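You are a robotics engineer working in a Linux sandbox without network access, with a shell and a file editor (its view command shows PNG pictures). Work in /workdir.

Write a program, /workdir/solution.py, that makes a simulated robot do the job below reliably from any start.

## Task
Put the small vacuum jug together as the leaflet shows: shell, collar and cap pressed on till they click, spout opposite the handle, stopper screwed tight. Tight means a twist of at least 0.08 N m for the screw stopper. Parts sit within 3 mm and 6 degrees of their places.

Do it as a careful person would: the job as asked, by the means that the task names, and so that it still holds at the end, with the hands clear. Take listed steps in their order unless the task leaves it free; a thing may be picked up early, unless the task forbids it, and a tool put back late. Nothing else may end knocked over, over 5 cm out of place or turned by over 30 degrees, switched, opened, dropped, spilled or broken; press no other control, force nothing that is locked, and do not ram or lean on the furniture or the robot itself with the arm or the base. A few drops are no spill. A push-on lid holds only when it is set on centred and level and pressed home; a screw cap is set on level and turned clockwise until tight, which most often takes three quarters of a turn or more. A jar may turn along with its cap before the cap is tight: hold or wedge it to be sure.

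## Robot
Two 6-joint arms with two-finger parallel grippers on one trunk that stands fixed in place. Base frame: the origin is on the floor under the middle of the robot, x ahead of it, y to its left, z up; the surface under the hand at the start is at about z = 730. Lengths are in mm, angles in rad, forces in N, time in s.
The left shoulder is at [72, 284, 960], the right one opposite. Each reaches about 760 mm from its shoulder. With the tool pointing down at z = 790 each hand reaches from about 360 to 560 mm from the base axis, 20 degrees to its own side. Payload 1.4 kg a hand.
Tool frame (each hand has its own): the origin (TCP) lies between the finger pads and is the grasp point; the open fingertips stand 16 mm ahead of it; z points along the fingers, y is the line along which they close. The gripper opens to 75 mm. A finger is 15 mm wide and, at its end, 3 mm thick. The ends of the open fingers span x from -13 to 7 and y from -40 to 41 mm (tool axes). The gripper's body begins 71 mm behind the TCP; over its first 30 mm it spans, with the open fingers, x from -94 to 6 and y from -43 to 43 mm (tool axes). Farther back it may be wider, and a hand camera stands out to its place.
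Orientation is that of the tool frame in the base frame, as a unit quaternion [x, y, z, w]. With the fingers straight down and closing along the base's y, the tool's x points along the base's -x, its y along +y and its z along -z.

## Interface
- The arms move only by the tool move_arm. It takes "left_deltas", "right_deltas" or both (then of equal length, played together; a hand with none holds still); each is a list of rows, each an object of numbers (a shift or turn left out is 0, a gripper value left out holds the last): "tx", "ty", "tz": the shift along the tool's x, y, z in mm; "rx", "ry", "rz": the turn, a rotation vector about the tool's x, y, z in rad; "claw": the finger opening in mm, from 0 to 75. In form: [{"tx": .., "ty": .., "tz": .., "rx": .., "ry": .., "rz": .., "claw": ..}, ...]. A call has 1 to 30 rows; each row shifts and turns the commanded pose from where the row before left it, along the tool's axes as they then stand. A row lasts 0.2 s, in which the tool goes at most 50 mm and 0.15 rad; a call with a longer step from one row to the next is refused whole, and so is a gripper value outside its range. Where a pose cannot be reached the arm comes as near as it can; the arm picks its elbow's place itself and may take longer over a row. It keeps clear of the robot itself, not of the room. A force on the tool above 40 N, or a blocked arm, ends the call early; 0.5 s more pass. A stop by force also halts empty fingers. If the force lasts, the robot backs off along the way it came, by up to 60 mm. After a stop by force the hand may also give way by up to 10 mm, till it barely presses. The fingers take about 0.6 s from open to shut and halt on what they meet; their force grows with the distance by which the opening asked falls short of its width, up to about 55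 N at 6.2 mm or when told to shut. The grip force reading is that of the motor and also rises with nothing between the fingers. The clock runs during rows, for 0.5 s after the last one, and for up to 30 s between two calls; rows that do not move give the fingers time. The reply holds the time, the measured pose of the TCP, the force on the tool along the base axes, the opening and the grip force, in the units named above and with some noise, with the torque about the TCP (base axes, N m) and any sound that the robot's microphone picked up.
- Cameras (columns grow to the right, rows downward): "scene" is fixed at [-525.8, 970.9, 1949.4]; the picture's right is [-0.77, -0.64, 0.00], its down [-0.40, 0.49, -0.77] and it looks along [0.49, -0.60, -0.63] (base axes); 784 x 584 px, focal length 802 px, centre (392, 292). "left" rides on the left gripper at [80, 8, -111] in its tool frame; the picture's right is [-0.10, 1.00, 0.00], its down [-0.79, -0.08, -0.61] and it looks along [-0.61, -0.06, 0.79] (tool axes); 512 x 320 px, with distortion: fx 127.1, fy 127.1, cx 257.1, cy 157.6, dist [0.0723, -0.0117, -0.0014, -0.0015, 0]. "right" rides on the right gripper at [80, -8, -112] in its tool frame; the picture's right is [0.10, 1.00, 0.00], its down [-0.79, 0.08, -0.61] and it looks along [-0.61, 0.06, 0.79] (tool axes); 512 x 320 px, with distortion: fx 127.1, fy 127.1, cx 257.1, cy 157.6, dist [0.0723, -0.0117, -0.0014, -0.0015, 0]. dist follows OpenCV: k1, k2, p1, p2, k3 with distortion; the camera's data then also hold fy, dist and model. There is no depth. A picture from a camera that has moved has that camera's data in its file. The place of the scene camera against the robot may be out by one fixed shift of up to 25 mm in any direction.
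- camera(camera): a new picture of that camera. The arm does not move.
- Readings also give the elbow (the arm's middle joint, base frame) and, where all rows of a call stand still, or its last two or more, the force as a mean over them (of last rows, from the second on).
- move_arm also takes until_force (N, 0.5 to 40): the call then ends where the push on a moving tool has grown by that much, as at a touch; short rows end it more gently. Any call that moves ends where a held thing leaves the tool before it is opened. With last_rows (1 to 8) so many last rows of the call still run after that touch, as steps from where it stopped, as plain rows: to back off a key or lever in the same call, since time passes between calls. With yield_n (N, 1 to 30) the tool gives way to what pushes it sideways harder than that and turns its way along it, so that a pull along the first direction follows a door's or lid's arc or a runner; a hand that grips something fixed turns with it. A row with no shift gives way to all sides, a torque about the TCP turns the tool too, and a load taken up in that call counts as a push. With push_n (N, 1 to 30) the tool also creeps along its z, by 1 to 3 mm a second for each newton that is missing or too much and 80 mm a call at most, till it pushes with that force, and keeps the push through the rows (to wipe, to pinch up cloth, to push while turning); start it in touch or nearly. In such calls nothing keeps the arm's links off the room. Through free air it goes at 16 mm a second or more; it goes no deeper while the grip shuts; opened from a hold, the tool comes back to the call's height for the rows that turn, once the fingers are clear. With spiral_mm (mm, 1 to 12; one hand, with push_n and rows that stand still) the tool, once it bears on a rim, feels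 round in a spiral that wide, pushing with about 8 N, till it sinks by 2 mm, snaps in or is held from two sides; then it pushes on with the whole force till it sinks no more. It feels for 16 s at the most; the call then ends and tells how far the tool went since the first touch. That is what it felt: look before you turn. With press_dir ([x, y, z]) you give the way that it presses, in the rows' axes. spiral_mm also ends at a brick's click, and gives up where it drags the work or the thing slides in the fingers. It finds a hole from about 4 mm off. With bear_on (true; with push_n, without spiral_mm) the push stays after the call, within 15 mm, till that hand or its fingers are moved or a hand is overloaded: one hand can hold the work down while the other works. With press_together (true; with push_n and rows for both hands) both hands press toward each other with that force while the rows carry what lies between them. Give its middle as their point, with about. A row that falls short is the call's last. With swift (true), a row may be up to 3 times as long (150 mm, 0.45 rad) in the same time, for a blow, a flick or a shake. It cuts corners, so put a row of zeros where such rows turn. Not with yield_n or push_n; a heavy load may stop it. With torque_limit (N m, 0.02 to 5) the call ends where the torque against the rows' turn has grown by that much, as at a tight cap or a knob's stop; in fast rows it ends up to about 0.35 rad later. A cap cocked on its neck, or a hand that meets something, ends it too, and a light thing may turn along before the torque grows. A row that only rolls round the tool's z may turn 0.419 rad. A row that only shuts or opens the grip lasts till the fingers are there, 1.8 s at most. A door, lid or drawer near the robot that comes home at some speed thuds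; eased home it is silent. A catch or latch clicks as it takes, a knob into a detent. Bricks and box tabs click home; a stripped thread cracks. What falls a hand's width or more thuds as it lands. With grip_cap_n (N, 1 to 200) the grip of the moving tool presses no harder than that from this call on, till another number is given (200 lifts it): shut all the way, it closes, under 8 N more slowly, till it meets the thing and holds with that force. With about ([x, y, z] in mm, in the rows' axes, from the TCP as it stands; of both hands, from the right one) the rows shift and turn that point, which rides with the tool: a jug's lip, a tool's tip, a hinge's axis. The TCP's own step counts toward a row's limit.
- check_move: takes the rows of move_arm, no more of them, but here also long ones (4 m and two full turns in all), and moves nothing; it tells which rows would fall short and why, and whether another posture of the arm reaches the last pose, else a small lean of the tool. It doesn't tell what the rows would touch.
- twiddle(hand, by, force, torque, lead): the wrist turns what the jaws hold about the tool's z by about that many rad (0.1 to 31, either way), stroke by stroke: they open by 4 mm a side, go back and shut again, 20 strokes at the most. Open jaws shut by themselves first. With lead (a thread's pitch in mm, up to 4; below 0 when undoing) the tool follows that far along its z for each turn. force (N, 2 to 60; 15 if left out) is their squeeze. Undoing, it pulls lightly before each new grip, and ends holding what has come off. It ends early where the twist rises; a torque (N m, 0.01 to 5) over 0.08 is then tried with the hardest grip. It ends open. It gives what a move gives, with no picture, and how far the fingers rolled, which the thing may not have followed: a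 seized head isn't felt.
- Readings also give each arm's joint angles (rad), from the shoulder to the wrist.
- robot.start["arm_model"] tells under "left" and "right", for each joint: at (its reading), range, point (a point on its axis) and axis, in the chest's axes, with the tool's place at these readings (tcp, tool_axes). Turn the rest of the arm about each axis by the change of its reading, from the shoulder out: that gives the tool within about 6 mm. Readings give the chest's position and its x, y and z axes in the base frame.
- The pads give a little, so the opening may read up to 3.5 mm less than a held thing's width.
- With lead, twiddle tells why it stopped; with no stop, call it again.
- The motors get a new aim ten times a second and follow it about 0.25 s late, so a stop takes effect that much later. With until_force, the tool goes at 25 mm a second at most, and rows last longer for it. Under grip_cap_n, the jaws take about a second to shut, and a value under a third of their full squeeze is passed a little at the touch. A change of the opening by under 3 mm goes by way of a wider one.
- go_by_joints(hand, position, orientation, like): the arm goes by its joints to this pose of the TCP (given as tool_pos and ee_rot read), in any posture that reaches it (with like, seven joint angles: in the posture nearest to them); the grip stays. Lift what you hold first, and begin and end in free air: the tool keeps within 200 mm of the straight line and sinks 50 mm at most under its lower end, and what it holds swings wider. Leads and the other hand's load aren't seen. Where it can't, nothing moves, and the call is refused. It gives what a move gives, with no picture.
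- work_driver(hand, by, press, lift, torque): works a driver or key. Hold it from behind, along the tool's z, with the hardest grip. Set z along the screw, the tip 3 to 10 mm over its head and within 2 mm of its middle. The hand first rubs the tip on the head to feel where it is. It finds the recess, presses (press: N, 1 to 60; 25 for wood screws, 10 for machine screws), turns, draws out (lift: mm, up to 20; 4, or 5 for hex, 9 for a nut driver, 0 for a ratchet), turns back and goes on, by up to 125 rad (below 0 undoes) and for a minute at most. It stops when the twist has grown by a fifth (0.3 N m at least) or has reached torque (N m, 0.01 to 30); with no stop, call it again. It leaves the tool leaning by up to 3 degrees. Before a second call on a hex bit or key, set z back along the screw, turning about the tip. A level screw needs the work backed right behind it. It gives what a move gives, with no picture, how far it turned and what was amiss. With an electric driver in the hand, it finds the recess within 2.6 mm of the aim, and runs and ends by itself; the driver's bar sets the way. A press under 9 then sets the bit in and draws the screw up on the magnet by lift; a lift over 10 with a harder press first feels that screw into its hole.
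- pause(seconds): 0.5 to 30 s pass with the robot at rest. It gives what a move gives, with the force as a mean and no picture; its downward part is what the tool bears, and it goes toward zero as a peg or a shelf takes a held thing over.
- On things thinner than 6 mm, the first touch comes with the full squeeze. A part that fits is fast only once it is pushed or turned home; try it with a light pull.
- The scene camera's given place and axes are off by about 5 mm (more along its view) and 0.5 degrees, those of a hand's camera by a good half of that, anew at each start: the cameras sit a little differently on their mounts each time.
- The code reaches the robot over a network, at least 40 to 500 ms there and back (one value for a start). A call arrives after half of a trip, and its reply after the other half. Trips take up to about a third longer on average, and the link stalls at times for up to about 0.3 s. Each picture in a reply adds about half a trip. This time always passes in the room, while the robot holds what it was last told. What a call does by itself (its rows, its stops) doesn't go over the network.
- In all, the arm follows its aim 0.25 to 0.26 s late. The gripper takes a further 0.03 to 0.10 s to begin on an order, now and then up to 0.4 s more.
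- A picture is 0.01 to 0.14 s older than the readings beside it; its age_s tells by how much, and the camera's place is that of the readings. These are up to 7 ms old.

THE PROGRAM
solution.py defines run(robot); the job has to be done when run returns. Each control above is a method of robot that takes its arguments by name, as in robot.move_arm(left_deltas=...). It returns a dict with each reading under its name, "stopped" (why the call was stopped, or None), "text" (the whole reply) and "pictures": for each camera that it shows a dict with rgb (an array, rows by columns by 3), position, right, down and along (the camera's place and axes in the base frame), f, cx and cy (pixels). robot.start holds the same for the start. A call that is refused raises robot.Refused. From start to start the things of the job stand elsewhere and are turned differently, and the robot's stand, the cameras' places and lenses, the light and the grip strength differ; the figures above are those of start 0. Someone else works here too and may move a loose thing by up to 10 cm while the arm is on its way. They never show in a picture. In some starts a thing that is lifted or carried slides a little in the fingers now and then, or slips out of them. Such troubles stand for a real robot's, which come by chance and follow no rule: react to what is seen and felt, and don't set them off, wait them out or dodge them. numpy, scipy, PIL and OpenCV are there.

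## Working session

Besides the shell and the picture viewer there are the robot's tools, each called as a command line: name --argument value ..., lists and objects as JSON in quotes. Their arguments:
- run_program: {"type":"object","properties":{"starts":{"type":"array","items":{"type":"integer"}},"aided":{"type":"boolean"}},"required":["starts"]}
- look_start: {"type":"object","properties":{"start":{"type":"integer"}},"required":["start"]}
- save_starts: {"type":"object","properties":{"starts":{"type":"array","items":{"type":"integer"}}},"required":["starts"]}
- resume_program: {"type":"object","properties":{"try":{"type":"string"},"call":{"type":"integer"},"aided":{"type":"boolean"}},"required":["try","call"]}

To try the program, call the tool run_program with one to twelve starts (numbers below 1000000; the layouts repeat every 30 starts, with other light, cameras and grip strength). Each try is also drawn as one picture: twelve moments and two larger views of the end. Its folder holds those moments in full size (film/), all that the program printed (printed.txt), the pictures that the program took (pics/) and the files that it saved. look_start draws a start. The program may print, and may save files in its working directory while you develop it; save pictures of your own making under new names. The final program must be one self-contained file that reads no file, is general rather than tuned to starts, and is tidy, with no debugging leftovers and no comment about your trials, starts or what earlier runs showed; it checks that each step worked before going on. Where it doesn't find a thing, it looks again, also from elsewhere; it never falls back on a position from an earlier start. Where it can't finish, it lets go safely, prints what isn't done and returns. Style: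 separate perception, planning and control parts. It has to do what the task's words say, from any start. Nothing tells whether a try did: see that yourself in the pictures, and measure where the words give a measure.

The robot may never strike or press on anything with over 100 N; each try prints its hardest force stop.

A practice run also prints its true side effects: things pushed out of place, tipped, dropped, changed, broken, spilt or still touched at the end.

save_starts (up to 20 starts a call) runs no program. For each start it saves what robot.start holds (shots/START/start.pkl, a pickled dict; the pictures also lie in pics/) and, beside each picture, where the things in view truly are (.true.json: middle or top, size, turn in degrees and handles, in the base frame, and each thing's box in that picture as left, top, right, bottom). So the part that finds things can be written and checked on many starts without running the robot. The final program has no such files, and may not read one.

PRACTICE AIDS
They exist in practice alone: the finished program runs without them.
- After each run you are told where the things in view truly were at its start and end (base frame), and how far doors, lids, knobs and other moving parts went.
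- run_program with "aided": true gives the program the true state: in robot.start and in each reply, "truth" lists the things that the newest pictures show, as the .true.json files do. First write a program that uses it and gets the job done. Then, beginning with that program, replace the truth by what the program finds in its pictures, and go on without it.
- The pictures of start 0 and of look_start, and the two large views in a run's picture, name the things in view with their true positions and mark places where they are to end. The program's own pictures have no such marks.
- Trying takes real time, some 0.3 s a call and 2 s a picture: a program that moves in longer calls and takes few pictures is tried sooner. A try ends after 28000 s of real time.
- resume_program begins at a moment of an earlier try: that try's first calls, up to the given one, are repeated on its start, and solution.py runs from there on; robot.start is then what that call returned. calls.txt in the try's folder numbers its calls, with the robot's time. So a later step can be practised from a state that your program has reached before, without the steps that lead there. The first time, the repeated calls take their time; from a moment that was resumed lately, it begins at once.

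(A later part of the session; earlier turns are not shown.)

```bash
cd /workdir; sed -n 315,338p src/g_job.py; cat src/d_find.py
```

```text
    def press(self, name, hand, forces):
        """Bears on the part with growing force, till it clicks. Tells whether it has."""
        arms, q = self.arms, self.arms.read(hand)
        per_newton = arms.strain(hand, self.world.pose(name).p, -UP)
        with contextlib.suppress(Trouble):
            for before, force in zip((0,) + forces, forces):
                if not self.clicked:
                    arms.sway(hand, [q + per_newton * before, q + per_newton * force], 2, strength=1.1)
        return self.clicked

    def listen(self):
        self.hushed = len(self.arms.heard)

    @property
    def clicked(self):
        return "snap" in self.arms.heard[self.hushed:]

    @property
    def gaping(self):
        """Whether a joint that should hold by now has not clicked, or has popped apart since."""
        return sum(PARTS[name].clicks for name in self.fitted) > self.arms.heard.count("snap") - self.arms.heard.count("pop")

    def set_on(self, name, hand, turn):


REGION = np.array([[130, -680], [830, 680]])


def table_points(picture, height, step):
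    """The points within the region, so high above the table, that every `step`th pixel shows; and those pixels."""
    pixels = np.mgrid[4:picture.size[0] - 4:step, 4:picture.size[1] - 4:step].reshape(2, -1).T
    lens = np.column_stack([np.diag(picture.focal), picture.centre])
    rays = cv2.undistortPoints(pixels[:, None].astype(float), np.vstack([lens, UP]), picture.dist)[:, 0]
    camera = picture.frame[0]
    rays = np.column_stack([rays, np.ones(len(rays))]) @ camera.R.T
    points = camera.p + rays * (TABLE + height - camera.p[2]) / np.minimum(rays[:, 2:], -1e-6)
    inside = ((points[:, :2] > REGION[0]) & (points[:, :2] < REGION[1])).all(1)
    return points[inside], pixels[inside]


def colour_maps(picture):
    """How much (0 to 1) each pixel looks like the table's wood, and like each colour of part."""
    points, pixels = table_points(picture, 0, 6)
    pixels = pixels[(np.abs(points[:, :2] - [400, 0]) < [220, 450]).all(1)]
    sample = picture.smooth[pixels[:, 1], pixels[:, 0]] if len(pixels) > 20 else picture.smooth.reshape(-1, 3)
    warmth = sample[:, 0] - sample[:, 2]
    wood = np.median(sample[warmth >= np.median(warmth)], 0)
    r, g, b = np.moveaxis(np.log((picture.smooth + 8) / (wood + 8)), 2, 0)
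    pale, red, dark, dim = np.clip([(b - r - 0.25 * np.minimum(r, 0) - 0.1) / 0.25, (r - g - 0.15) / 0.25,
                                    (-r - 0.45) / 0.4, -r / 0.5], 0, 1).astype(np.float32)
    pale *= 1 - red
    return {"wood": (1 - np.maximum(pale, red)) * (1 - 0.4 * dark), "red": red,
            "black": np.maximum(dark * (0.6 + 0.4 * pale) * (1 - red), 0.5 * pale * dim),
            "white": pale * (1 - dim), "metal": pale * (1 - dark)}


def prepare(picture):
    """Adds the maps that templates need to a staged picture."""
    picture.colours = colour_maps(picture)
    picture.wide_edges = np.array([cv2.blur(cv2.dilate(layer, np.ones((3, 3))), (3, 3)) for layer in picture.edges])


class Template:
    """What a part at a pose would show in a picture: its edges, its colour, and wood round its bottom.

    A rough template takes no heed of what hides the part, and puts up with a pixel's error.
    """

    CUES = ((3.0, 0.45, 1.0), (1.0, 0.5, 0.85), (1.5, 0.6, 0.95))  # worth, level that tells nothing, best level

    def __init__(self, picture, name, pose, rough=False):
        camera, shape = picture.frame[0], SHAPES[name]
        self.picture, self.rough, eye = picture, rough, pose.local(camera.p)
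        self.pixel = np.linalg.norm(eye - UP * shape.height / 2) / picture.focal[0]
        self.worth = np.clip((2 * shape.bound / self.pixel - 8) / 20, 0, 1.5)
        edge, tangents, outward, weights, ids = shape.body_outline(eye, max(shape.bound / (6 if rough else 12), 1.5 * self.pixel))
        along = np.subtract(*(picture.project(camera.local(pose.apply(points))) for points in (edge + tangents, edge)))
        bins = np.round(np.arctan2(along[:, 0], -along[:, 1]) / np.pi * len(picture.edges)).astype(int) % len(picture.edges)

        skin, normals, shown = shape.skin(eye)
        if shape.colour == "metal":
            shown = shown * np.clip(3 * normals @ pose.R[2], 1e-3, 1)
        if len(skin):
            skin = skin[np.searchsorted(np.cumsum(shown), (np.arange(24) + 0.5) / 24 * shown.sum())]

        sight = unit(edge - eye)
        ground = edge + max(4, 2.5 * self.pixel) * unit(outward - sight * (outward * sight).sum(1)[:, None])
        low = (ids < CREASE) & (pose.apply(edge)[:, 2] < TABLE + 45) & ~crosses(shape.profile, ground + 200 * sight, eye)

        self.cues = []
        for points, w, layers in (edge, weights, bins), (skin, np.ones(len(skin)), shape.colour), (ground[low], np.ones(low.sum()), "wood"):
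            points = pose.apply(points)
            seen = np.ones(len(points), bool) if rough else picture.shows(camera.local(points)) & ~hidden(picture, points, name)
            self.cues.append((camera.local(points[seen]).astype(np.float32), w[seen] / max(w.sum(), 1e-6),
                              layers if isinstance(layers, str) else layers[seen]))

    def scores(self, shifts):
        """How much the picture speaks for the part (above 0) or against it, at each shift from the pose.

        It speaks against it only as far as it shows wood there, for something unknown may hide the part.
        """
        picture, total, level = self.picture, np.zeros(len(shifts)), 0
        moved = (shifts @ picture.frame[0].R)[:, None].astype(np.float32)
        edges = picture.wide_edges if self.rough else picture.edges
        for (points, w, layers), (worth, neutral, best) in zip(self.cues, self.CUES):
            if len(points):
                u, v = np.clip(np.round(picture.project(points + moved)).astype(int), 0, picture.size - 1).T
                level = w @ (picture.colours[layers][v, u] if isinstance(layers, str) else edges[layers[:, None], v, u]) / w.sum()
                total += worth * w.sum() * np.log((np.minimum(level, best) + 0.1) / (neutral + 0.1))
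        return self.worth * np.where(total > 0, total, total * level)

    def best(self, reach):
        """The highest score within so many mm of the pose, and the shift that has it."""
        steps = np.linspace(-reach, reach, 3 + 2 * min(int(reach / (0.7 * self.pixel)), 10))
        shifts = np.stack(np.meshgrid(steps, steps, [0]), -1).reshape(-1, 3)
        scores = self.scores(shifts)
        return scores.max(), shifts[scores.argmax()]


def likely_poses(picture, name, rest, count=4):
    """The places on the table where the picture may show a part that rests in this attitude, with their scores."""
    middle = middle_of(name, rest)
    points, _ = table_points(picture, middle[2] - TABLE, 2)
    cells = np.round(unit(points - picture.frame[0].p)[:, :2] / 0.25).astype(int) @ [1, 100]
    scores = np.zeros(len(points))
    for cell in np.unique(cells):
        here = points[cells == cell]
        template = Template(picture, name, rest.shifted(here.mean(0) - middle), rough=True)
        if template.worth > 0.15:
            scores[cells == cell] = template.scores(here - here.mean(0)) / template.worth
    found = []
    while len(found) < count and scores.max(initial=0) > 0:
        point = points[scores.argmax()]
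        score, shift = Template(picture, name, rest.shifted(point - middle)).best(8)
        found.append((score, rest.shifted(point + shift - middle)))
        scores[np.linalg.norm(points - point, axis=1) < 35] = 0
    return [(score, pose) for score, pose in found if score > 0.2]


class Lead(NamedTuple):
    """A place where one picture may show a part. The pose is kept in the camera's frame."""

    name: str
    picture: Picture
    seen: Pose
    rest: Pose

    @property
    def pose(self):
        """The pose on the table, by what is now known of the camera."""
        camera, middle = self.picture.frame[0], UP * SHAPES[self.name].height / 2
        ray = (camera @ self.seen).apply(middle) - camera.p
        return self.rest.shifted(camera.p + ray * (self.rest.apply(middle)[2] - camera.p[2]) / ray[2] - self.rest.apply(middle))


class Search:
    """Finds the missing parts in a growing album of pictures, and drops parts that the album speaks against.

    A first match may be wrong, so with each new picture the filter goes back and takes in the whole album anew.
    """

    SURE = 2.0

    def __init__(self, world):
        self.world, self.album, self.leads = world, [], []
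        self.before, self.found, self.dropped = world.memory(), {}, set()

    def add(self, picture):
        world = self.world
        self.album.append(picture)
        self.refit()
        prepare(picture)
        for name in world.loose():
            if self.score(name, world.pose(name), 5) < -self.SURE:
                world.forget(name)
                self.found.pop(name, None)
                self.dropped.add(name)
        self.restage()
        for name in world.missing():
            rests = [resting(name, np.zeros(2), turn) for turn in (attitudes(name, 12) if name in world.fallen else [np.eye(3)])]
            found = sorted(((*hit, rest) for rest in rests for hit in likely_poses(picture, name, rest)), key=lambda f: -f[0])
            self.leads += [Lead(name, picture, picture.frame[0].inv() @ pose, rest) for _, pose, rest in found[:6]]
        while self.accept():
            self.restage()

    def refit(self, fine=False):
        """Fits the album, beginning with the pictures that show most parts found in others."""
        world = self.world
        world.recall(self.before)
        for name in self.dropped:
            world.forget(name)
        for lead in self.found.values():
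            self.tie(lead)

        def links(picture):
            return sum(outline.share for outline in outlines(world, picture, list(world.parent))
                       if outline.name not in self.found or self.found[outline.name].picture is not picture)

        album = sorted(self.album, key=links, reverse=True)
        for closely, picture in itertools.product((False, True)[:1 + fine], album):
            fit_picture(world, picture, list(world.parent), closely)
        self.restage()

    def next_place(self):
        """Where to look from near by: at the best lead that is left, or else where the table was seen least."""
        if self.leads:
            return self.leads.pop(0).pose.p
        points = np.mgrid[200:750:50, -450:600:50, TABLE:TABLE + 1].reshape(3, -1).T + 15 * UP
        seen = DICE.uniform(0, 0.2, len(points)) + cdist(points[:, :2], self.world.known).min(1) / 600 if len(self.world.known) else 0
        for picture in self.album:
            local = picture.frame[0].local(points)
            seen = seen + (picture.shows(local) & ~hidden(picture, points)) * picture.focal[0] / np.linalg.norm(local, axis=1)
        return points[seen.argmin()]

    def restage(self):
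        for picture in self.album:
            stage(self.world, picture)

    def score(self, name, pose, reach=8):
        return sum(Template(picture, name, pose).best(reach)[0] for picture in self.album)

    def vacant(self, lead):
        middles = {name: middle_of(name, self.world.pose(name)) for name in self.world.parent}
        middle, radius = middle_of(lead.name, lead.pose), SHAPES[lead.name].radius
        return all(np.linalg.norm((other - middle)[:2]) > 0.7 * (radius + SHAPES[name].radius) for name, other in middles.items())

    def accept(self):
        """Takes in the parts whose leads are clearly better than any other part at that place."""
        world, missing = self.world, self.world.missing()
        self.leads = [lead for lead in self.leads if lead.name in missing and self.vacant(lead)]
        rated = sorted(((self.score(lead.name, lead.pose), lead) for lead in self.leads), key=lambda r: -r[0])
        self.leads = [lead for score, lead in rated if score > -self.SURE / 2]
        for score, lead in rated:
            if score > self.SURE and all(score > self.score(other, standing(middle_of(lead.name, lead.pose))) + self.SURE / 2
                                         for other in missing if other != lead.name):
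                self.found[lead.name] = lead
                self.tie(lead)
                for picture in sorted(self.album, key=lambda p: p is not lead.picture):
                    fit_picture(world, picture, [lead.name], fine=False)
                return True
        return False

    def tie(self, lead):
        """Puts a part into the filter, with its place tied to the camera that saw it."""
        world, name = self.world, lead.name
        stage(world, lead.picture)
        world.put_on_table(name, lead.pose, 60, lug_known=False)
        outline = Outline(lead.picture, name, *world.frame(name, lead.picture.joints))
        tie = outline.drift @ outline.G
        world.update(lambda _: (tie.T @ tie, np.zeros(len(world.x))), 1)


def rest_trials(world, album, name, place):
    """The likeliest rests of a fallen part round a place, each fitted to the pictures: (support, filter's memory)."""
    memory, rated = world.memory(), []
    for attitude in attitudes(name, 24):
        pose = resting(name, place, attitude)
        for reach, rough in (40, True), (8, False):
            scores, shifts = zip(*(Template(picture, name, pose, rough).best(reach) for picture in album))
            pose = pose.shifted(np.median(shifts, 0))
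        rated.append((sum(scores) + 1000 * (abs(attitude[2, 2]) > 0.9), pose))
    for _, pose in sorted(rated, key=lambda r: -r[0])[:8]:
        world.recall(memory)
        world.put_on_table(name, pose, 10, lug_known=False)
        for picture in album:
            fit_picture(world, picture, list(world.parent), fine=False)
        for picture in album:
            fit_picture(world, picture, list(world.parent))
        shown = [outline for picture in album for outline in outlines(world, picture, [name])]
        for outline in shown:
            outline.evidence(1.5)
        yield sum(outline.support for outline in shown) / len(album), world.memory()


def choose_rest(world, album, name):
    """Gives a fallen part the attitude that pictures from near by bear out best, and tells how well they do."""
    place = middle_of(name, world.pose(name))[:2]
    world.forget(name)
    for picture in album:
        stage(world, picture)
        prepare(picture)
    support, memory = max(rest_trials(world, album, name, place), key=lambda trial: trial[0])
    world.recall(memory)
    return support
```

```bash
cd /workdir; cat src/b_world.py src/c_fit.py
```

```text
# ======================================================================================
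# Perception
# ======================================================================================

class Picture:
    """One camera picture with its lens, and the pose that the robot gave for it."""

    def __init__(self, camera, data):
        self.camera, self.rgb = camera, np.asarray(data["rgb"])
        self.given = Pose(data["position"], nearest_rotation(np.array([data["right"], data["down"], data["along"]]).T))
        self.focal = np.array([data["f"], data.get("fy", data["f"])], float)
        self.centre = np.array([data["cx"], data["cy"]], float)
        self.dist = np.array(data.get("dist", np.zeros(5)), float)
        self.size = np.array(self.rgb.shape[1::-1])
        self.smooth = cv2.GaussianBlur(self.rgb.astype(np.float32), (0, 0), 0.6)
        self.light = cv2.GaussianBlur((self.rgb.astype(np.float32) / 255) ** 2.2, (0, 0), 0.6)
        self.edges = edge_maps(self)
        self.joints, self.gaps = {}, {}

    def project(self, local):
        """Pixels of points given in the camera's frame."""
        depth = np.maximum(local[..., 2], 1e-3)
        x, y = local[..., 0] / depth, local[..., 1] / depth
        k1, k2, p1, p2, k3 = self.dist
        r2 = np.minimum(x * x + y * y, 5.0)
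        gain = 1 + r2 * (k1 + r2 * (k2 + r2 * k3))
        return np.stack([x * gain + 2 * p1 * x * y + p2 * (r2 + 2 * x * x),
                         y * gain + p1 * (r2 + 2 * y * y) + 2 * p2 * x * y], -1) * self.focal + self.centre

    def shows(self, local, border=4):
        pixels = self.project(local)
        return (((pixels >= border) & (pixels < self.size - 1 - border)).all(-1)
                & (local[..., 2] > 0.47 * np.linalg.norm(local, axis=-1)))

    def light_at(self, pixels):
        return cv2.remap(self.light, pixels.astype(np.float32), None, cv2.INTER_CUBIC,
                         borderMode=cv2.BORDER_REPLICATE)


class Joints:
    """An arm's joint readings, with the side of its play on which each gear lies."""

    def __init__(self, q, before=None):
        self.q = q
        self.play = np.zeros(6) if before is None else np.clip(before.play + (q - before.q) / (0.25 * DEG), -1, 1)


LUG_TURNS = np.arange(120) * 3 * DEG


class World:
    """Kalman filter over the errors of the arms and cameras and the poses of the parts.

    A part's pose is held relative to its parent: the table (None), a hand or another part.
    Every frame is returned with the 6 x n matrix that maps the state's errors to its twist.
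    """

    ARM_ERRORS = {  # name: (means, standard deviations)
        "zero": (0, np.array([1, 2, 2.5, 4, 3, 3]) * DEG),
        "sag": (np.array([0, 0.04, 0.03, 0.5, 0.55, 0]) * DEG, np.array([0, 0.05, 0.15, 0.3, 0.25, 0]) * DEG),
        "play": (np.array([-0.11, -0.04, -0.02, -0.04, -0.09, -0.06]) * DEG, np.full(6, 0.04 * DEG)),
        "stray": (0, np.array([0.05, 0.05, 0.07, 0.1, 0.1, 0.1]) * DEG),
        "stand": (0, np.array([18, 18, 12, 1.5 * DEG, 1.5 * DEG, 0.1 * DEG])),
        "mount": (0, np.array([3, 2, 3, 0.3 * DEG, 0.3 * DEG, 0.3 * DEG])),
    }
    SCENE_ERROR = np.array([14, 14, 14, 0.5 * DEG, 0.5 * DEG, 0.5 * DEG])

    def __init__(self, start):
        names = [(h, k) for h in HANDS for k in self.ARM_ERRORS] + ["scene"] + list(SHAPES)
        self.slot = {name: slice(6 * i, 6 * i + 6) for i, name in enumerate(names)}
        self.x, spread = np.zeros(6 * len(names)), np.zeros(6 * len(names))
        for hand, (kind, (mean, deviation)) in itertools.product(HANDS, self.ARM_ERRORS.items()):
            self.x[self.slot[hand, kind]], spread[self.slot[hand, kind]] = mean, deviation
        spread[self.slot["scene"]] = self.SCENE_ERROR
        self.P, self.first_doubt = np.diag(spread ** 2), np.diag(spread ** 2)
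        self.kin = {h: Kinematics(start["arm_model"][h], np.array(start["chest position"])) for h in HANDS}
        self.lens = {h: Picture(h, start["pictures"][h]) for h in HANDS}
        self.mount = {h: self.kin[h].tool.inv() @ self.lens[h].given for h in HANDS}
        self.joints = {h: Joints(self.kin[h].at) for h in HANDS}
        self.gaps = {h: start[h + "_finger_gap"] for h in HANDS}
        self.parent, self.base, self.votes = {}, {}, {}
        self.known = np.zeros((0, 2))            # places where parts have stood, so where the table surely is
        self.fallen = set()                      # parts that may not stand upright
        self.failed = {h: [] for h in HANDS}     # postures of the grips that did not get the present step done

    # ---- arms

    def note_tool(self, hand, read):
        """Takes in a reading of the tool's pose; the stray errors change as the joints turn."""
        q, before = self.kin[hand].inverse(read), self.joints[hand]
        if q is None:
            return
        self.joints[hand] = Joints(q, before)
        s = self.slot[hand, "stray"]
        kept = np.exp(-np.abs(q - before.q) / (15 * DEG) - 0.01)
        self.x[s] *= kept
        self.P[s] *= kept[:, None]
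        self.P[:, s] *= kept
        self.P[s, s] += np.diag((1 - kept ** 2) * self.ARM_ERRORS["stray"][1] ** 2)

    def weight_torques(self, hand, q):
        """Rough torques (N m) of the arm's own weight on its joints."""
        tool, points, axes = self.kin[hand].chain(q)
        centres = np.array([points[0], (points[1] + points[2]) / 2, (points[2] + points[3]) / 2,
                            points[4], points[5], tool.apply([-44, 0, -100])])
        weights = np.array([0, 15, 10, 4.5, 4, 7])
        moments = np.cumsum((centres * weights[:, None])[::-1], 0)[::-1] - points * np.cumsum(weights[::-1])[::-1, None]
        return (moments[:, 0] * axes[:, 1] - moments[:, 1] * axes[:, 0]) / 1000

    def joint_errors(self, hand, joints):
        factors = {"zero": np.ones(6), "sag": self.weight_torques(hand, joints.q), "play": joints.play, "stray": np.ones(6)}
        return sum(self.x[self.slot[hand, k]] * f for k, f in factors.items()), factors

    def stand(self, hand):
        error, base = self.x[self.slot[hand, "stand"]], self.kin[hand].base
        return Pose(base + error[:3], rot(error[3:])) @ Pose(-base)

    def true_chain(self, hand, joints):
        tool, points, axes = self.kin[hand].chain(joints.q + self.joint_errors(hand, joints)[0])
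        stand = self.stand(hand)
        return stand @ tool, stand.apply(points), axes @ stand.R.T

    def tool(self, hand, joints=None):
        return self.true_chain(hand, joints or self.joints[hand])[0]

    def reading_for(self, hand, tool):
        """The joint readings at which the tool truly has this pose, or None."""
        q = self.kin[hand].inverse(self.stand(hand).inv() @ tool)
        if q is None:
            return None
        joints = Joints(q - self.x[self.slot[hand, "zero"]])
        joints.play = self.joints[hand].play
        return q - self.joint_errors(hand, joints)[0]

    def arm_balls(self, hand, joints=None, gap=None, seen_from_hand=False):
        tool, points, _ = self.true_chain(hand, joints or self.joints[hand])
        gripper = placed(tool, gripper_balls(self.gaps[hand] if gap is None else gap))
        return np.vstack([gripper[:-5] if seen_from_hand else gripper, link_balls(points)])

    # ---- frames

    def frame(self, name, joints):
        """World pose and twist matrix of the table (None), a hand or a part."""
        G = np.zeros((6, len(self.x)))
        if name is None:
            return Pose(), G
        if name in HANDS:
            tool, points, axes = self.true_chain(name, joints[name])
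            twists = np.vstack([np.cross(axes, tool.p - points).T, axes.T])
            for kind, factor in self.joint_errors(name, joints[name])[1].items():
                G[:, self.slot[name, kind]] = twists * factor
            G[:, self.slot[name, "stand"]] = carry_twist(tool.p - points[0])
            return tool, G
        return self.child(*self.frame(self.parent[name], joints), self.base[name], self.slot[name])

    def child(self, parent, G, base, slot):
        error = self.x[slot]
        pose = parent @ Pose(base.p + error[:3], rot(error[3:]) @ base.R)
        G = carry_twist(pose.p - parent.p) @ G
        G[:, slot] += np.kron(np.eye(2), parent.R)
        return pose, G

    def camera_frame(self, picture):
        if picture.camera == "scene":
            return self.child(*self.frame(None, None), picture.given, self.slot["scene"])
        hand = picture.camera
        return self.child(*self.frame(hand, picture.joints), self.mount[hand], self.slot[hand, "mount"])

    def stamp(self, picture):
        """Notes in a new picture how the arms stand."""
        if picture.camera in HANDS:
            self.note_tool(picture.camera, picture.given @ self.mount[picture.camera].inv())
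        picture.joints, picture.gaps = dict(self.joints), dict(self.gaps)
        return picture

    # ---- parts

    def pose(self, name):
        return self.frame(name, self.joints)[0]

    def relative(self, name, other):
        return self.pose(other).inv() @ self.pose(name)

    def root(self, name):
        """The hand that carries the part, or None if it rests on the table or on what does."""
        while name in self.parent:
            name = self.parent[name]
        return name

    def jug(self):
        """The foot and the parts that have been set on it."""
        return [name for name in self.parent if name == "foot" or self.parent[name] in PARTS]

    def put(self, name, parent, pose, spread):
        """Starts a part's estimate anew, at a world pose; the spread is in the parent's axes."""
        base = self.pose(parent).inv() @ pose
        s = self.slot[name]
        self.parent[name], self.base[name] = parent, base
        self.x[s], self.P[s], self.P[:, s] = 0, 0, 0
        self.P[s, s] = np.diag(np.square(spread))

    def put_on_table(self, name, pose, spread, lug_known=True):
        self.put(name, None, pose, [spread, spread, 0.2, 0.1 * DEG, 0.1 * DEG, (3 + 6 * np.sin(pose.tilt)) * DEG])
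        if not lug_known:
            self.doubt_lug(name)

    def loose(self):
        """The parts that rest on the table and bear nothing."""
        return [name for name, parent in self.parent.items() if parent is None and name not in self.parent.values()]

    def missing(self):
        return [name for name in PARTS if name not in self.parent]

    def lug_found(self, name):
        return len(SHAPES[name].tube) > 0 and name not in self.votes

    def turn(self, name, angle):
        self.base[name] = self.base[name] @ Pose(R=rot(UP * angle))

    def doubt_lug(self, name, within=np.inf):
        if len(SHAPES[name].tube):
            self.votes[name] = np.where(np.abs(wrap(LUG_TURNS)) < within, 0, -np.inf)

    def vote(self, name, votes):
        """Turns a part to where the pictures have shown its lug; once that is clear, the filter follows it."""
        total = self.votes[name] + votes
        best = total.argmax()
        self.turn(name, LUG_TURNS[best])
        total = self.votes[name] = np.roll(total, -best)
        if total[0] > max(total[np.abs(wrap(LUG_TURNS)) > 20 * DEG].max(), 0) + 8:
            del self.votes[name]

    def loosen(self, name, spread, about=None):
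        """Allows for a shift of the part, and for a turn about a point in its parent's frame."""
        s = self.slot[name]
        C = np.eye(6) if about is None else carry_twist(self.base[name].p - about)
        self.P[s, s] += C @ np.diag(np.square(spread)) @ C.T

    def loosen_turn(self, name, spread):
        """Allows for a turn of the part about its own axis."""
        twist = np.r_[0, 0, 0, spread * self.base[name].R[:, 2]]
        self.P[self.slot[name], self.slot[name]] += np.outer(twist, twist)

    def forget(self, name):
        self.parent.pop(name, None)
        self.votes.pop(name, None)

    def lose(self, name):
        """Gives up a part that may have fallen. The foot is never lifted far enough to tip."""
        self.forget(name)
        self.fallen |= {name} - {"foot"}

    def doubt(self):
        """Gives up the loose parts, and much of what was learnt about the arms and cameras."""
        for name in self.loose():
            self.forget(name)
        self.P += 0.15 * self.first_doubt
        if "foot" in self.parent:
            self.loosen("foot", [12, 12, 0, 0, 0, 3 * DEG])

    def memory(self):
        return copy.deepcopy((self.x, self.P, self.parent, self.base, self.votes))

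    def recall(self, memory):
        self.x, self.P, self.parent, self.base, self.votes = copy.deepcopy(memory)

    def update(self, evidence, rounds=4):
        """Iterated filter step. evidence(round) gives, at the present state, information and pull."""
        prior, eye = self.x.copy(), np.eye(len(self.x))
        for turn in range(rounds):
            information, pull = evidence(turn)
            gain = np.linalg.solve(eye + self.P @ information, self.P)
            self.x = prior + gain @ (pull + information @ (self.x - prior))
        self.P = (gain + gain.T) / 2


def carry_twist(shift):
    """Moves the reference point of a twist (shift, turn) by `shift`."""
    matrix = np.eye(6)
    matrix[:3, 3:] = -skew(shift)
    return matrix



def edge_maps(picture, bins=8):
    """For each direction of an edge's normal, how clearly (0 to 1) each pixel shows such an edge."""
    gx, gy = (cv2.Sobel(picture.smooth, cv2.CV_32F, *order) / 8 for order in ((1, 0), (0, 1)))
    xx, xy, yy = (gx * gx).sum(2), (gx * gy).sum(2), (gy * gy).sum(2)
    angles = np.arange(bins) * np.pi / bins
    across = np.sqrt(np.maximum([c * c * xx + 2 * c * s * xy + s * s * yy
                                 for c, s in zip(np.cos(angles), np.sin(angles))], 0))
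    clear = np.maximum(across - 1.5 * np.roll(across, bins // 2, 0), 0)
    return (clear / (clear + 6 + 0.5 * cv2.blur(np.sqrt(xx + yy), (5, 5)))).astype(np.float32) * 1.5


TINTS = {  # by colour: a measure of linear light that is higher on such a part than round it
    "red": lambda light: (light[..., 0] - light[..., 1]) / (np.abs(light[..., 0] + light[..., 1]) + 0.006),
    "black": lambda light: -light[..., 0] - 0.5 * light[..., 1],
    "white": lambda light: light[..., 2],
}


def hidden(picture, points, own=None):
    """Which world points the arms, or parts other than `own`, hide from the camera."""
    eye = picture.frame[0].p
    mask = behind_balls(picture.arms, points, eye)
    for name, pose in picture.poses.items():
        if name != own:
            shape = SHAPES[name]
            bound = np.append(pose.apply([0, 0, shape.height / 2]), shape.bound + 3)
            near = ~mask & behind_balls(bound[None], points + 200 * unit(points - eye), eye)
            if near.any():
                mask[near] = shape.hides(pose.local(points[near]), pose.local(eye))
    return mask


class Outline:
    """The outline that a part should have in a picture, and how the filter's errors move it."""

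    def __init__(self, picture, name, pose, G=0, body=True, lug=False):
        camera, G_camera = picture.frame
        self.name, self.picture, self.pose = name, picture, pose
        self.G = G - carry_twist(pose.p - camera.p) @ G_camera
        shape, eye = SHAPES[name], pose.local(camera.p)
        self.scale = picture.focal[0] / np.linalg.norm(eye - UP * shape.height / 2)
        pieces = [shape.body_outline] * body + [shape.lug_outline] * lug
        points, tangents, outward, weights, ids = (
            np.concatenate(f) for f in zip(*(piece(eye, max(1.5, 1.5 / self.scale)) for piece in pieces)))
        points = pose.apply(points)
        keep = picture.shows(camera.local(points))
        keep[keep] = ~hidden(picture, points[keep], name)
        self.share = weights[keep].sum() / max(weights.sum(), 1e-6)
        self.points, self.weights, self.ids = points[keep], weights[keep], ids[keep]
        self.pixels = picture.project(camera.local(self.points))
        flow = picture.project(camera.local(self.points[:, None] + 0.1 * np.eye(3))) - self.pixels[:, None]
        flow = np.concatenate([flow, np.cross((self.points - pose.p)[:, :, None], flow, axis=1)], 1) / 0.1
        along, out = (np.einsum("nk,nkp->np", v[keep] @ pose.R.T, flow[:, :3]) for v in (tangents, outward))
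        normals = unit(along[:, ::-1] * [1, -1])
        self.normals = normals * np.where((normals * out).sum(1) < 0, -1, 1)[:, None]
        self.rows = np.einsum("nkp,np->nk", flow, self.normals)
        self.drift = flow.sum(0).T / max(len(flow), 1)

    @property
    def usable(self):
        return len(self.points) >= 14 and self.share > 0.12

    def likeness(self, shifts):
        """How well the picture's edges bear the outline out (0 to 1), for each shift in pixels."""
        maps = self.picture.edges
        few = slice(None, None, 1 + len(self.points) // 200)
        bins = np.round(np.arctan2(*self.normals[few].T[::-1]) / np.pi * len(maps)).astype(int) % len(maps)
        at = np.clip(np.round(self.pixels[few] + shifts[:, None]).astype(int), 0, self.picture.size - 1)
        return maps[bins, at[..., 1], at[..., 0]] @ self.weights[few] / self.weights[few].sum()

    def matches(self, reach, count=4):
        """The best few (likeness, shift) within so many pixels."""
        steps = np.arange(-reach, reach + 1)
        shifts = np.stack(np.meshgrid(steps, steps), -1).reshape(-1, 2)
        score = self.likeness(shifts).reshape(len(steps), -1).astype(np.float32)
        peaks = np.flatnonzero(score >= cv2.dilate(score, np.ones((5, 5))))
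        return [(score.flat[i], shifts[i]) for i in peaks[np.argsort(-score.flat[peaks])[:count]]]

    def darkness(self):
        """For each point, how much darker (-1 to 1) it is just inside the outline than just outside."""
        inside, outside = self.picture.light_at(self.pixels[:, None] + [[-1.3], [1.3]] * self.normals[:, None])[..., 0].T
        return (outside - inside) / (np.abs(outside) + np.abs(inside) + 0.02)

    def room(self):
        """How far inward and outward an edge can lie before it belongs to a neighbouring line."""
        apart = self.pixels - self.pixels[:, None]
        across = (apart * self.normals[:, None]).sum(2)
        rival = (((apart ** 2).sum(2) - across ** 2 < 1.2) & (self.ids != self.ids[:, None])
                 & (self.weights > 0.35) & (np.abs(self.normals @ self.normals.T) > 0.8))
        return [side * np.maximum(0.5 * np.where(rival & (side * across > 0.7), side * across, 99).min(1, keepdims=True), 0.6)
                for side in (-1, 1)]

    def offsets(self, reach):
        """Distance from each outline point to the edge in the picture, and that edge's clearness."""
        steps = np.arange(-reach - 1, reach + 1.01, 0.5)
        strip = self.picture.light_at(self.pixels[:, None] + steps[:, None] * self.normals[:, None])
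        gain = 116 * np.maximum(strip.mean(1, keepdims=True), 0.004) ** -0.545
        rise = (strip[:, 2:] - strip[:, :-2]) * gain
        slope = np.linalg.norm(rise, axis=2)
        colour, edge = SHAPES[self.name].colour, self.ids < CREASE
        if colour in TINTS:
            tint = np.pad(TINTS[colour](strip), ((0, 0), (1, 1)), "edge")
            slope[edge] *= np.where(tint[edge, 4:] < tint[edge, :-4], 1, 0.3)
        left, middle, right, steps = slope[:, :-2], slope[:, 1:-1], slope[:, 2:], steps[2:-2]
        score = np.where((middle >= left) & (middle > right), middle * np.exp(-0.8 * (steps / reach) ** 2), 0)
        score[(steps < self.room[0]) | (steps > self.room[1])] = 0
        best = np.arange(len(score)), score.argmax(1)
        offset = steps[best[1]] + 0.25 * (left - right)[best] / np.minimum((left - 2 * middle + right)[best], -1e-6)
        grey = 255 * np.maximum(strip.mean((1, 2)), 0) ** 0.455
        return np.where(score[best] > 0, offset, 0), np.clip((middle[best] - 2.2) / (2.5 + 0.1 * grey), 0, 1) * (score[best] > 0)

    def evidence(self, reach):
        """Information and pull on the part's twist against the camera, from the edges near by."""
        offset, clear = self.offsets(reach)
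        rims = self.ids[:, None] == np.unique(self.ids)
        A = np.hstack([self.rows, self.normals, np.ones((len(offset), 1)), rims])
        slack = np.diag(1 / np.r_[[30] * 3, [0.3] * 3, 0.12, 0.12, 0.25, [0.2] * rims.shape[1]] ** 2)
        residual = offset
        for width in (reach, reach / 3, reach / 4):
            w = self.weights * clear / (1 + (residual / width) ** 2) ** 2 / 0.6 ** 2
            H, pull = (A.T * w) @ A, (A.T * w) @ offset
            residual = offset - A @ np.linalg.solve(H + slack + np.diag(np.r_[[1] * 3, [1e3] * 3, np.zeros(len(H) - 6)]), pull)
        self.support = np.average(clear * (np.abs(offset) < 1), weights=self.weights)
        mixed = H[:6, 6:] @ np.linalg.inv((H + slack)[6:, 6:])
        H, pull = H[:6, :6] - mixed @ H[6:, :6], pull[:6] - mixed @ pull[6:]
        soften = np.linalg.inv(np.eye(6) + H * np.array([0.1] * 3 + [0.15 * DEG] * 2 + [0.8 * DEG]) ** 2)
        return soften @ H, soften @ pull


def stage(world, picture):
    """Notes in the picture where the filter now has its camera, the parts and the arms."""
    picture.frame = world.camera_frame(picture)
    picture.poses = {name: world.frame(name, picture.joints)[0] for name in world.parent}
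    picture.arms = np.vstack([world.arm_balls(hand, picture.joints[hand], picture.gaps[hand],
                                              seen_from_hand=hand == picture.camera) for hand in HANDS])


def outlines(world, picture, names):
    """The usable outlines of the named parts, at the filter's present state."""
    stage(world, picture)
    found = [Outline(picture, name, *world.frame(name, picture.joints), lug=world.lug_found(name)) for name in names]
    return [outline for outline in found if outline.usable]


def agreeing_shifts(world, shown):
    """Pairs outlines with matches in the picture so that all of them fit the filter's errors."""
    A = np.vstack([o.drift @ o.G for o in shown])
    S = A @ world.P @ A.T
    S += np.diag(0.7 ** 2 + 0.03 ** 2 * np.diag(S))
    beam = [(0.0, [], np.zeros(0))]
    for k, outline in enumerate(shown):
        here = [2 * k, 2 * k + 1]
        reach = int(min(3.5 * np.sqrt(S[here, here].max()) + 1, 45))
        worth = min(len(outline.points), 120) / 3
        options, grown = outline.matches(reach), list(beam)
        for score, used, shifts in beam:
            gain = np.linalg.solve(S[np.ix_(used, used)], S[np.ix_(used, here)]).T if used else np.zeros((2, 0))
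            spread = S[np.ix_(here, here)] - gain @ S[np.ix_(used, here)]
            for likeness, shift in options:
                miss = shift - gain @ shifts
                cost = miss @ np.linalg.solve(spread, miss) / 2 + np.log(np.linalg.det(spread)) / 2
                grown.append((score + worth * (likeness - LEAST_LIKENESS) - cost, used + here, np.r_[shifts, shift]))
        beam = sorted(grown, key=lambda b: -b[0])[:40]
    _, used, shifts = beam[0]
    return {shown[i // 2].name: shift for i, shift in zip(used[::2], shifts.reshape(-1, 2))}


LEAST_LIKENESS = 0.2


def fit_picture(world, picture, names, fine=True):
    """Updates the filter with a picture. Gives, for each part in view, how well it was borne out.

    The outlines are first matched as wholes; only the fine fit goes on to their single edges.
    """
    shown = outlines(world, picture, names)
    verdict = {outline.name: (0.0, outline.share) for outline in shown}
    reaches = [None, None] + [3, 2, 1.5, 1.5] * fine

    def evidence(turn):
        nonlocal shown
        if turn:
            shown = outlines(world, picture, list(verdict) if turn == 1 else [o.name for o in shown])
        information, pull = np.zeros_like(world.P), np.zeros(len(world.x))
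        if reaches[turn] is None and shown:
            shifts = agreeing_shifts(world, shown)
            shown = [outline for outline in shown if outline.name in shifts]
        for outline in shown:
            if reaches[turn] is None:
                H, b = outline.drift.T @ outline.drift, outline.drift.T @ shifts[outline.name]
            else:
                H, b = outline.evidence(reaches[turn])
                verdict[outline.name] = outline.support, outline.share
            information += outline.G.T @ H @ outline.G
            pull += outline.G.T @ b
        return information, pull

    world.update(evidence, len(reaches))
    for outline in shown:
        if outline.name in world.votes and verdict[outline.name][0] > 0.25:
            world.vote(outline.name, lug_votes(outline))
    return verdict


def swings(world, name, point, angles):
    """The poses of a held part if it has swung by these angles about the line that joins the fingers at a point."""
    pivot = world.tool(world.parent[name]) @ Pose(point)
    return [pivot @ Pose(R=rot([0, angle, 0])) @ pivot.inv() @ world.pose(name) for angle in angles * DEG]


def hanging(world, name, point):
    return min(swings(world, name, point, np.arange(-180, 180, 2)), key=lambda pose: pose.tilt)


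def best_swing(world, picture, name, point):
    """The swing of a held part that the picture bears out best."""
    stage(world, picture)
    shown = [Outline(picture, name, pose, lug=world.lug_found(name)) for pose in swings(world, name, point, np.arange(-60, 61, 2))]
    return max(shown, key=lambda outline: outline.matches(4)[0][0] if outline.usable else 0).pose


def lug_votes(outline):
    """For each turn of a part about its axis, how well the picture bears out its handle or spout."""
    votes = np.zeros(len(LUG_TURNS))
    for k, turn in enumerate(LUG_TURNS):
        lug = Outline(outline.picture, outline.name, outline.pose @ Pose(R=rot(UP * turn)), body=False, lug=True)
        if len(lug.points):
            votes[k] = (lug.darkness() - 0.12).sum()
    return votes
```

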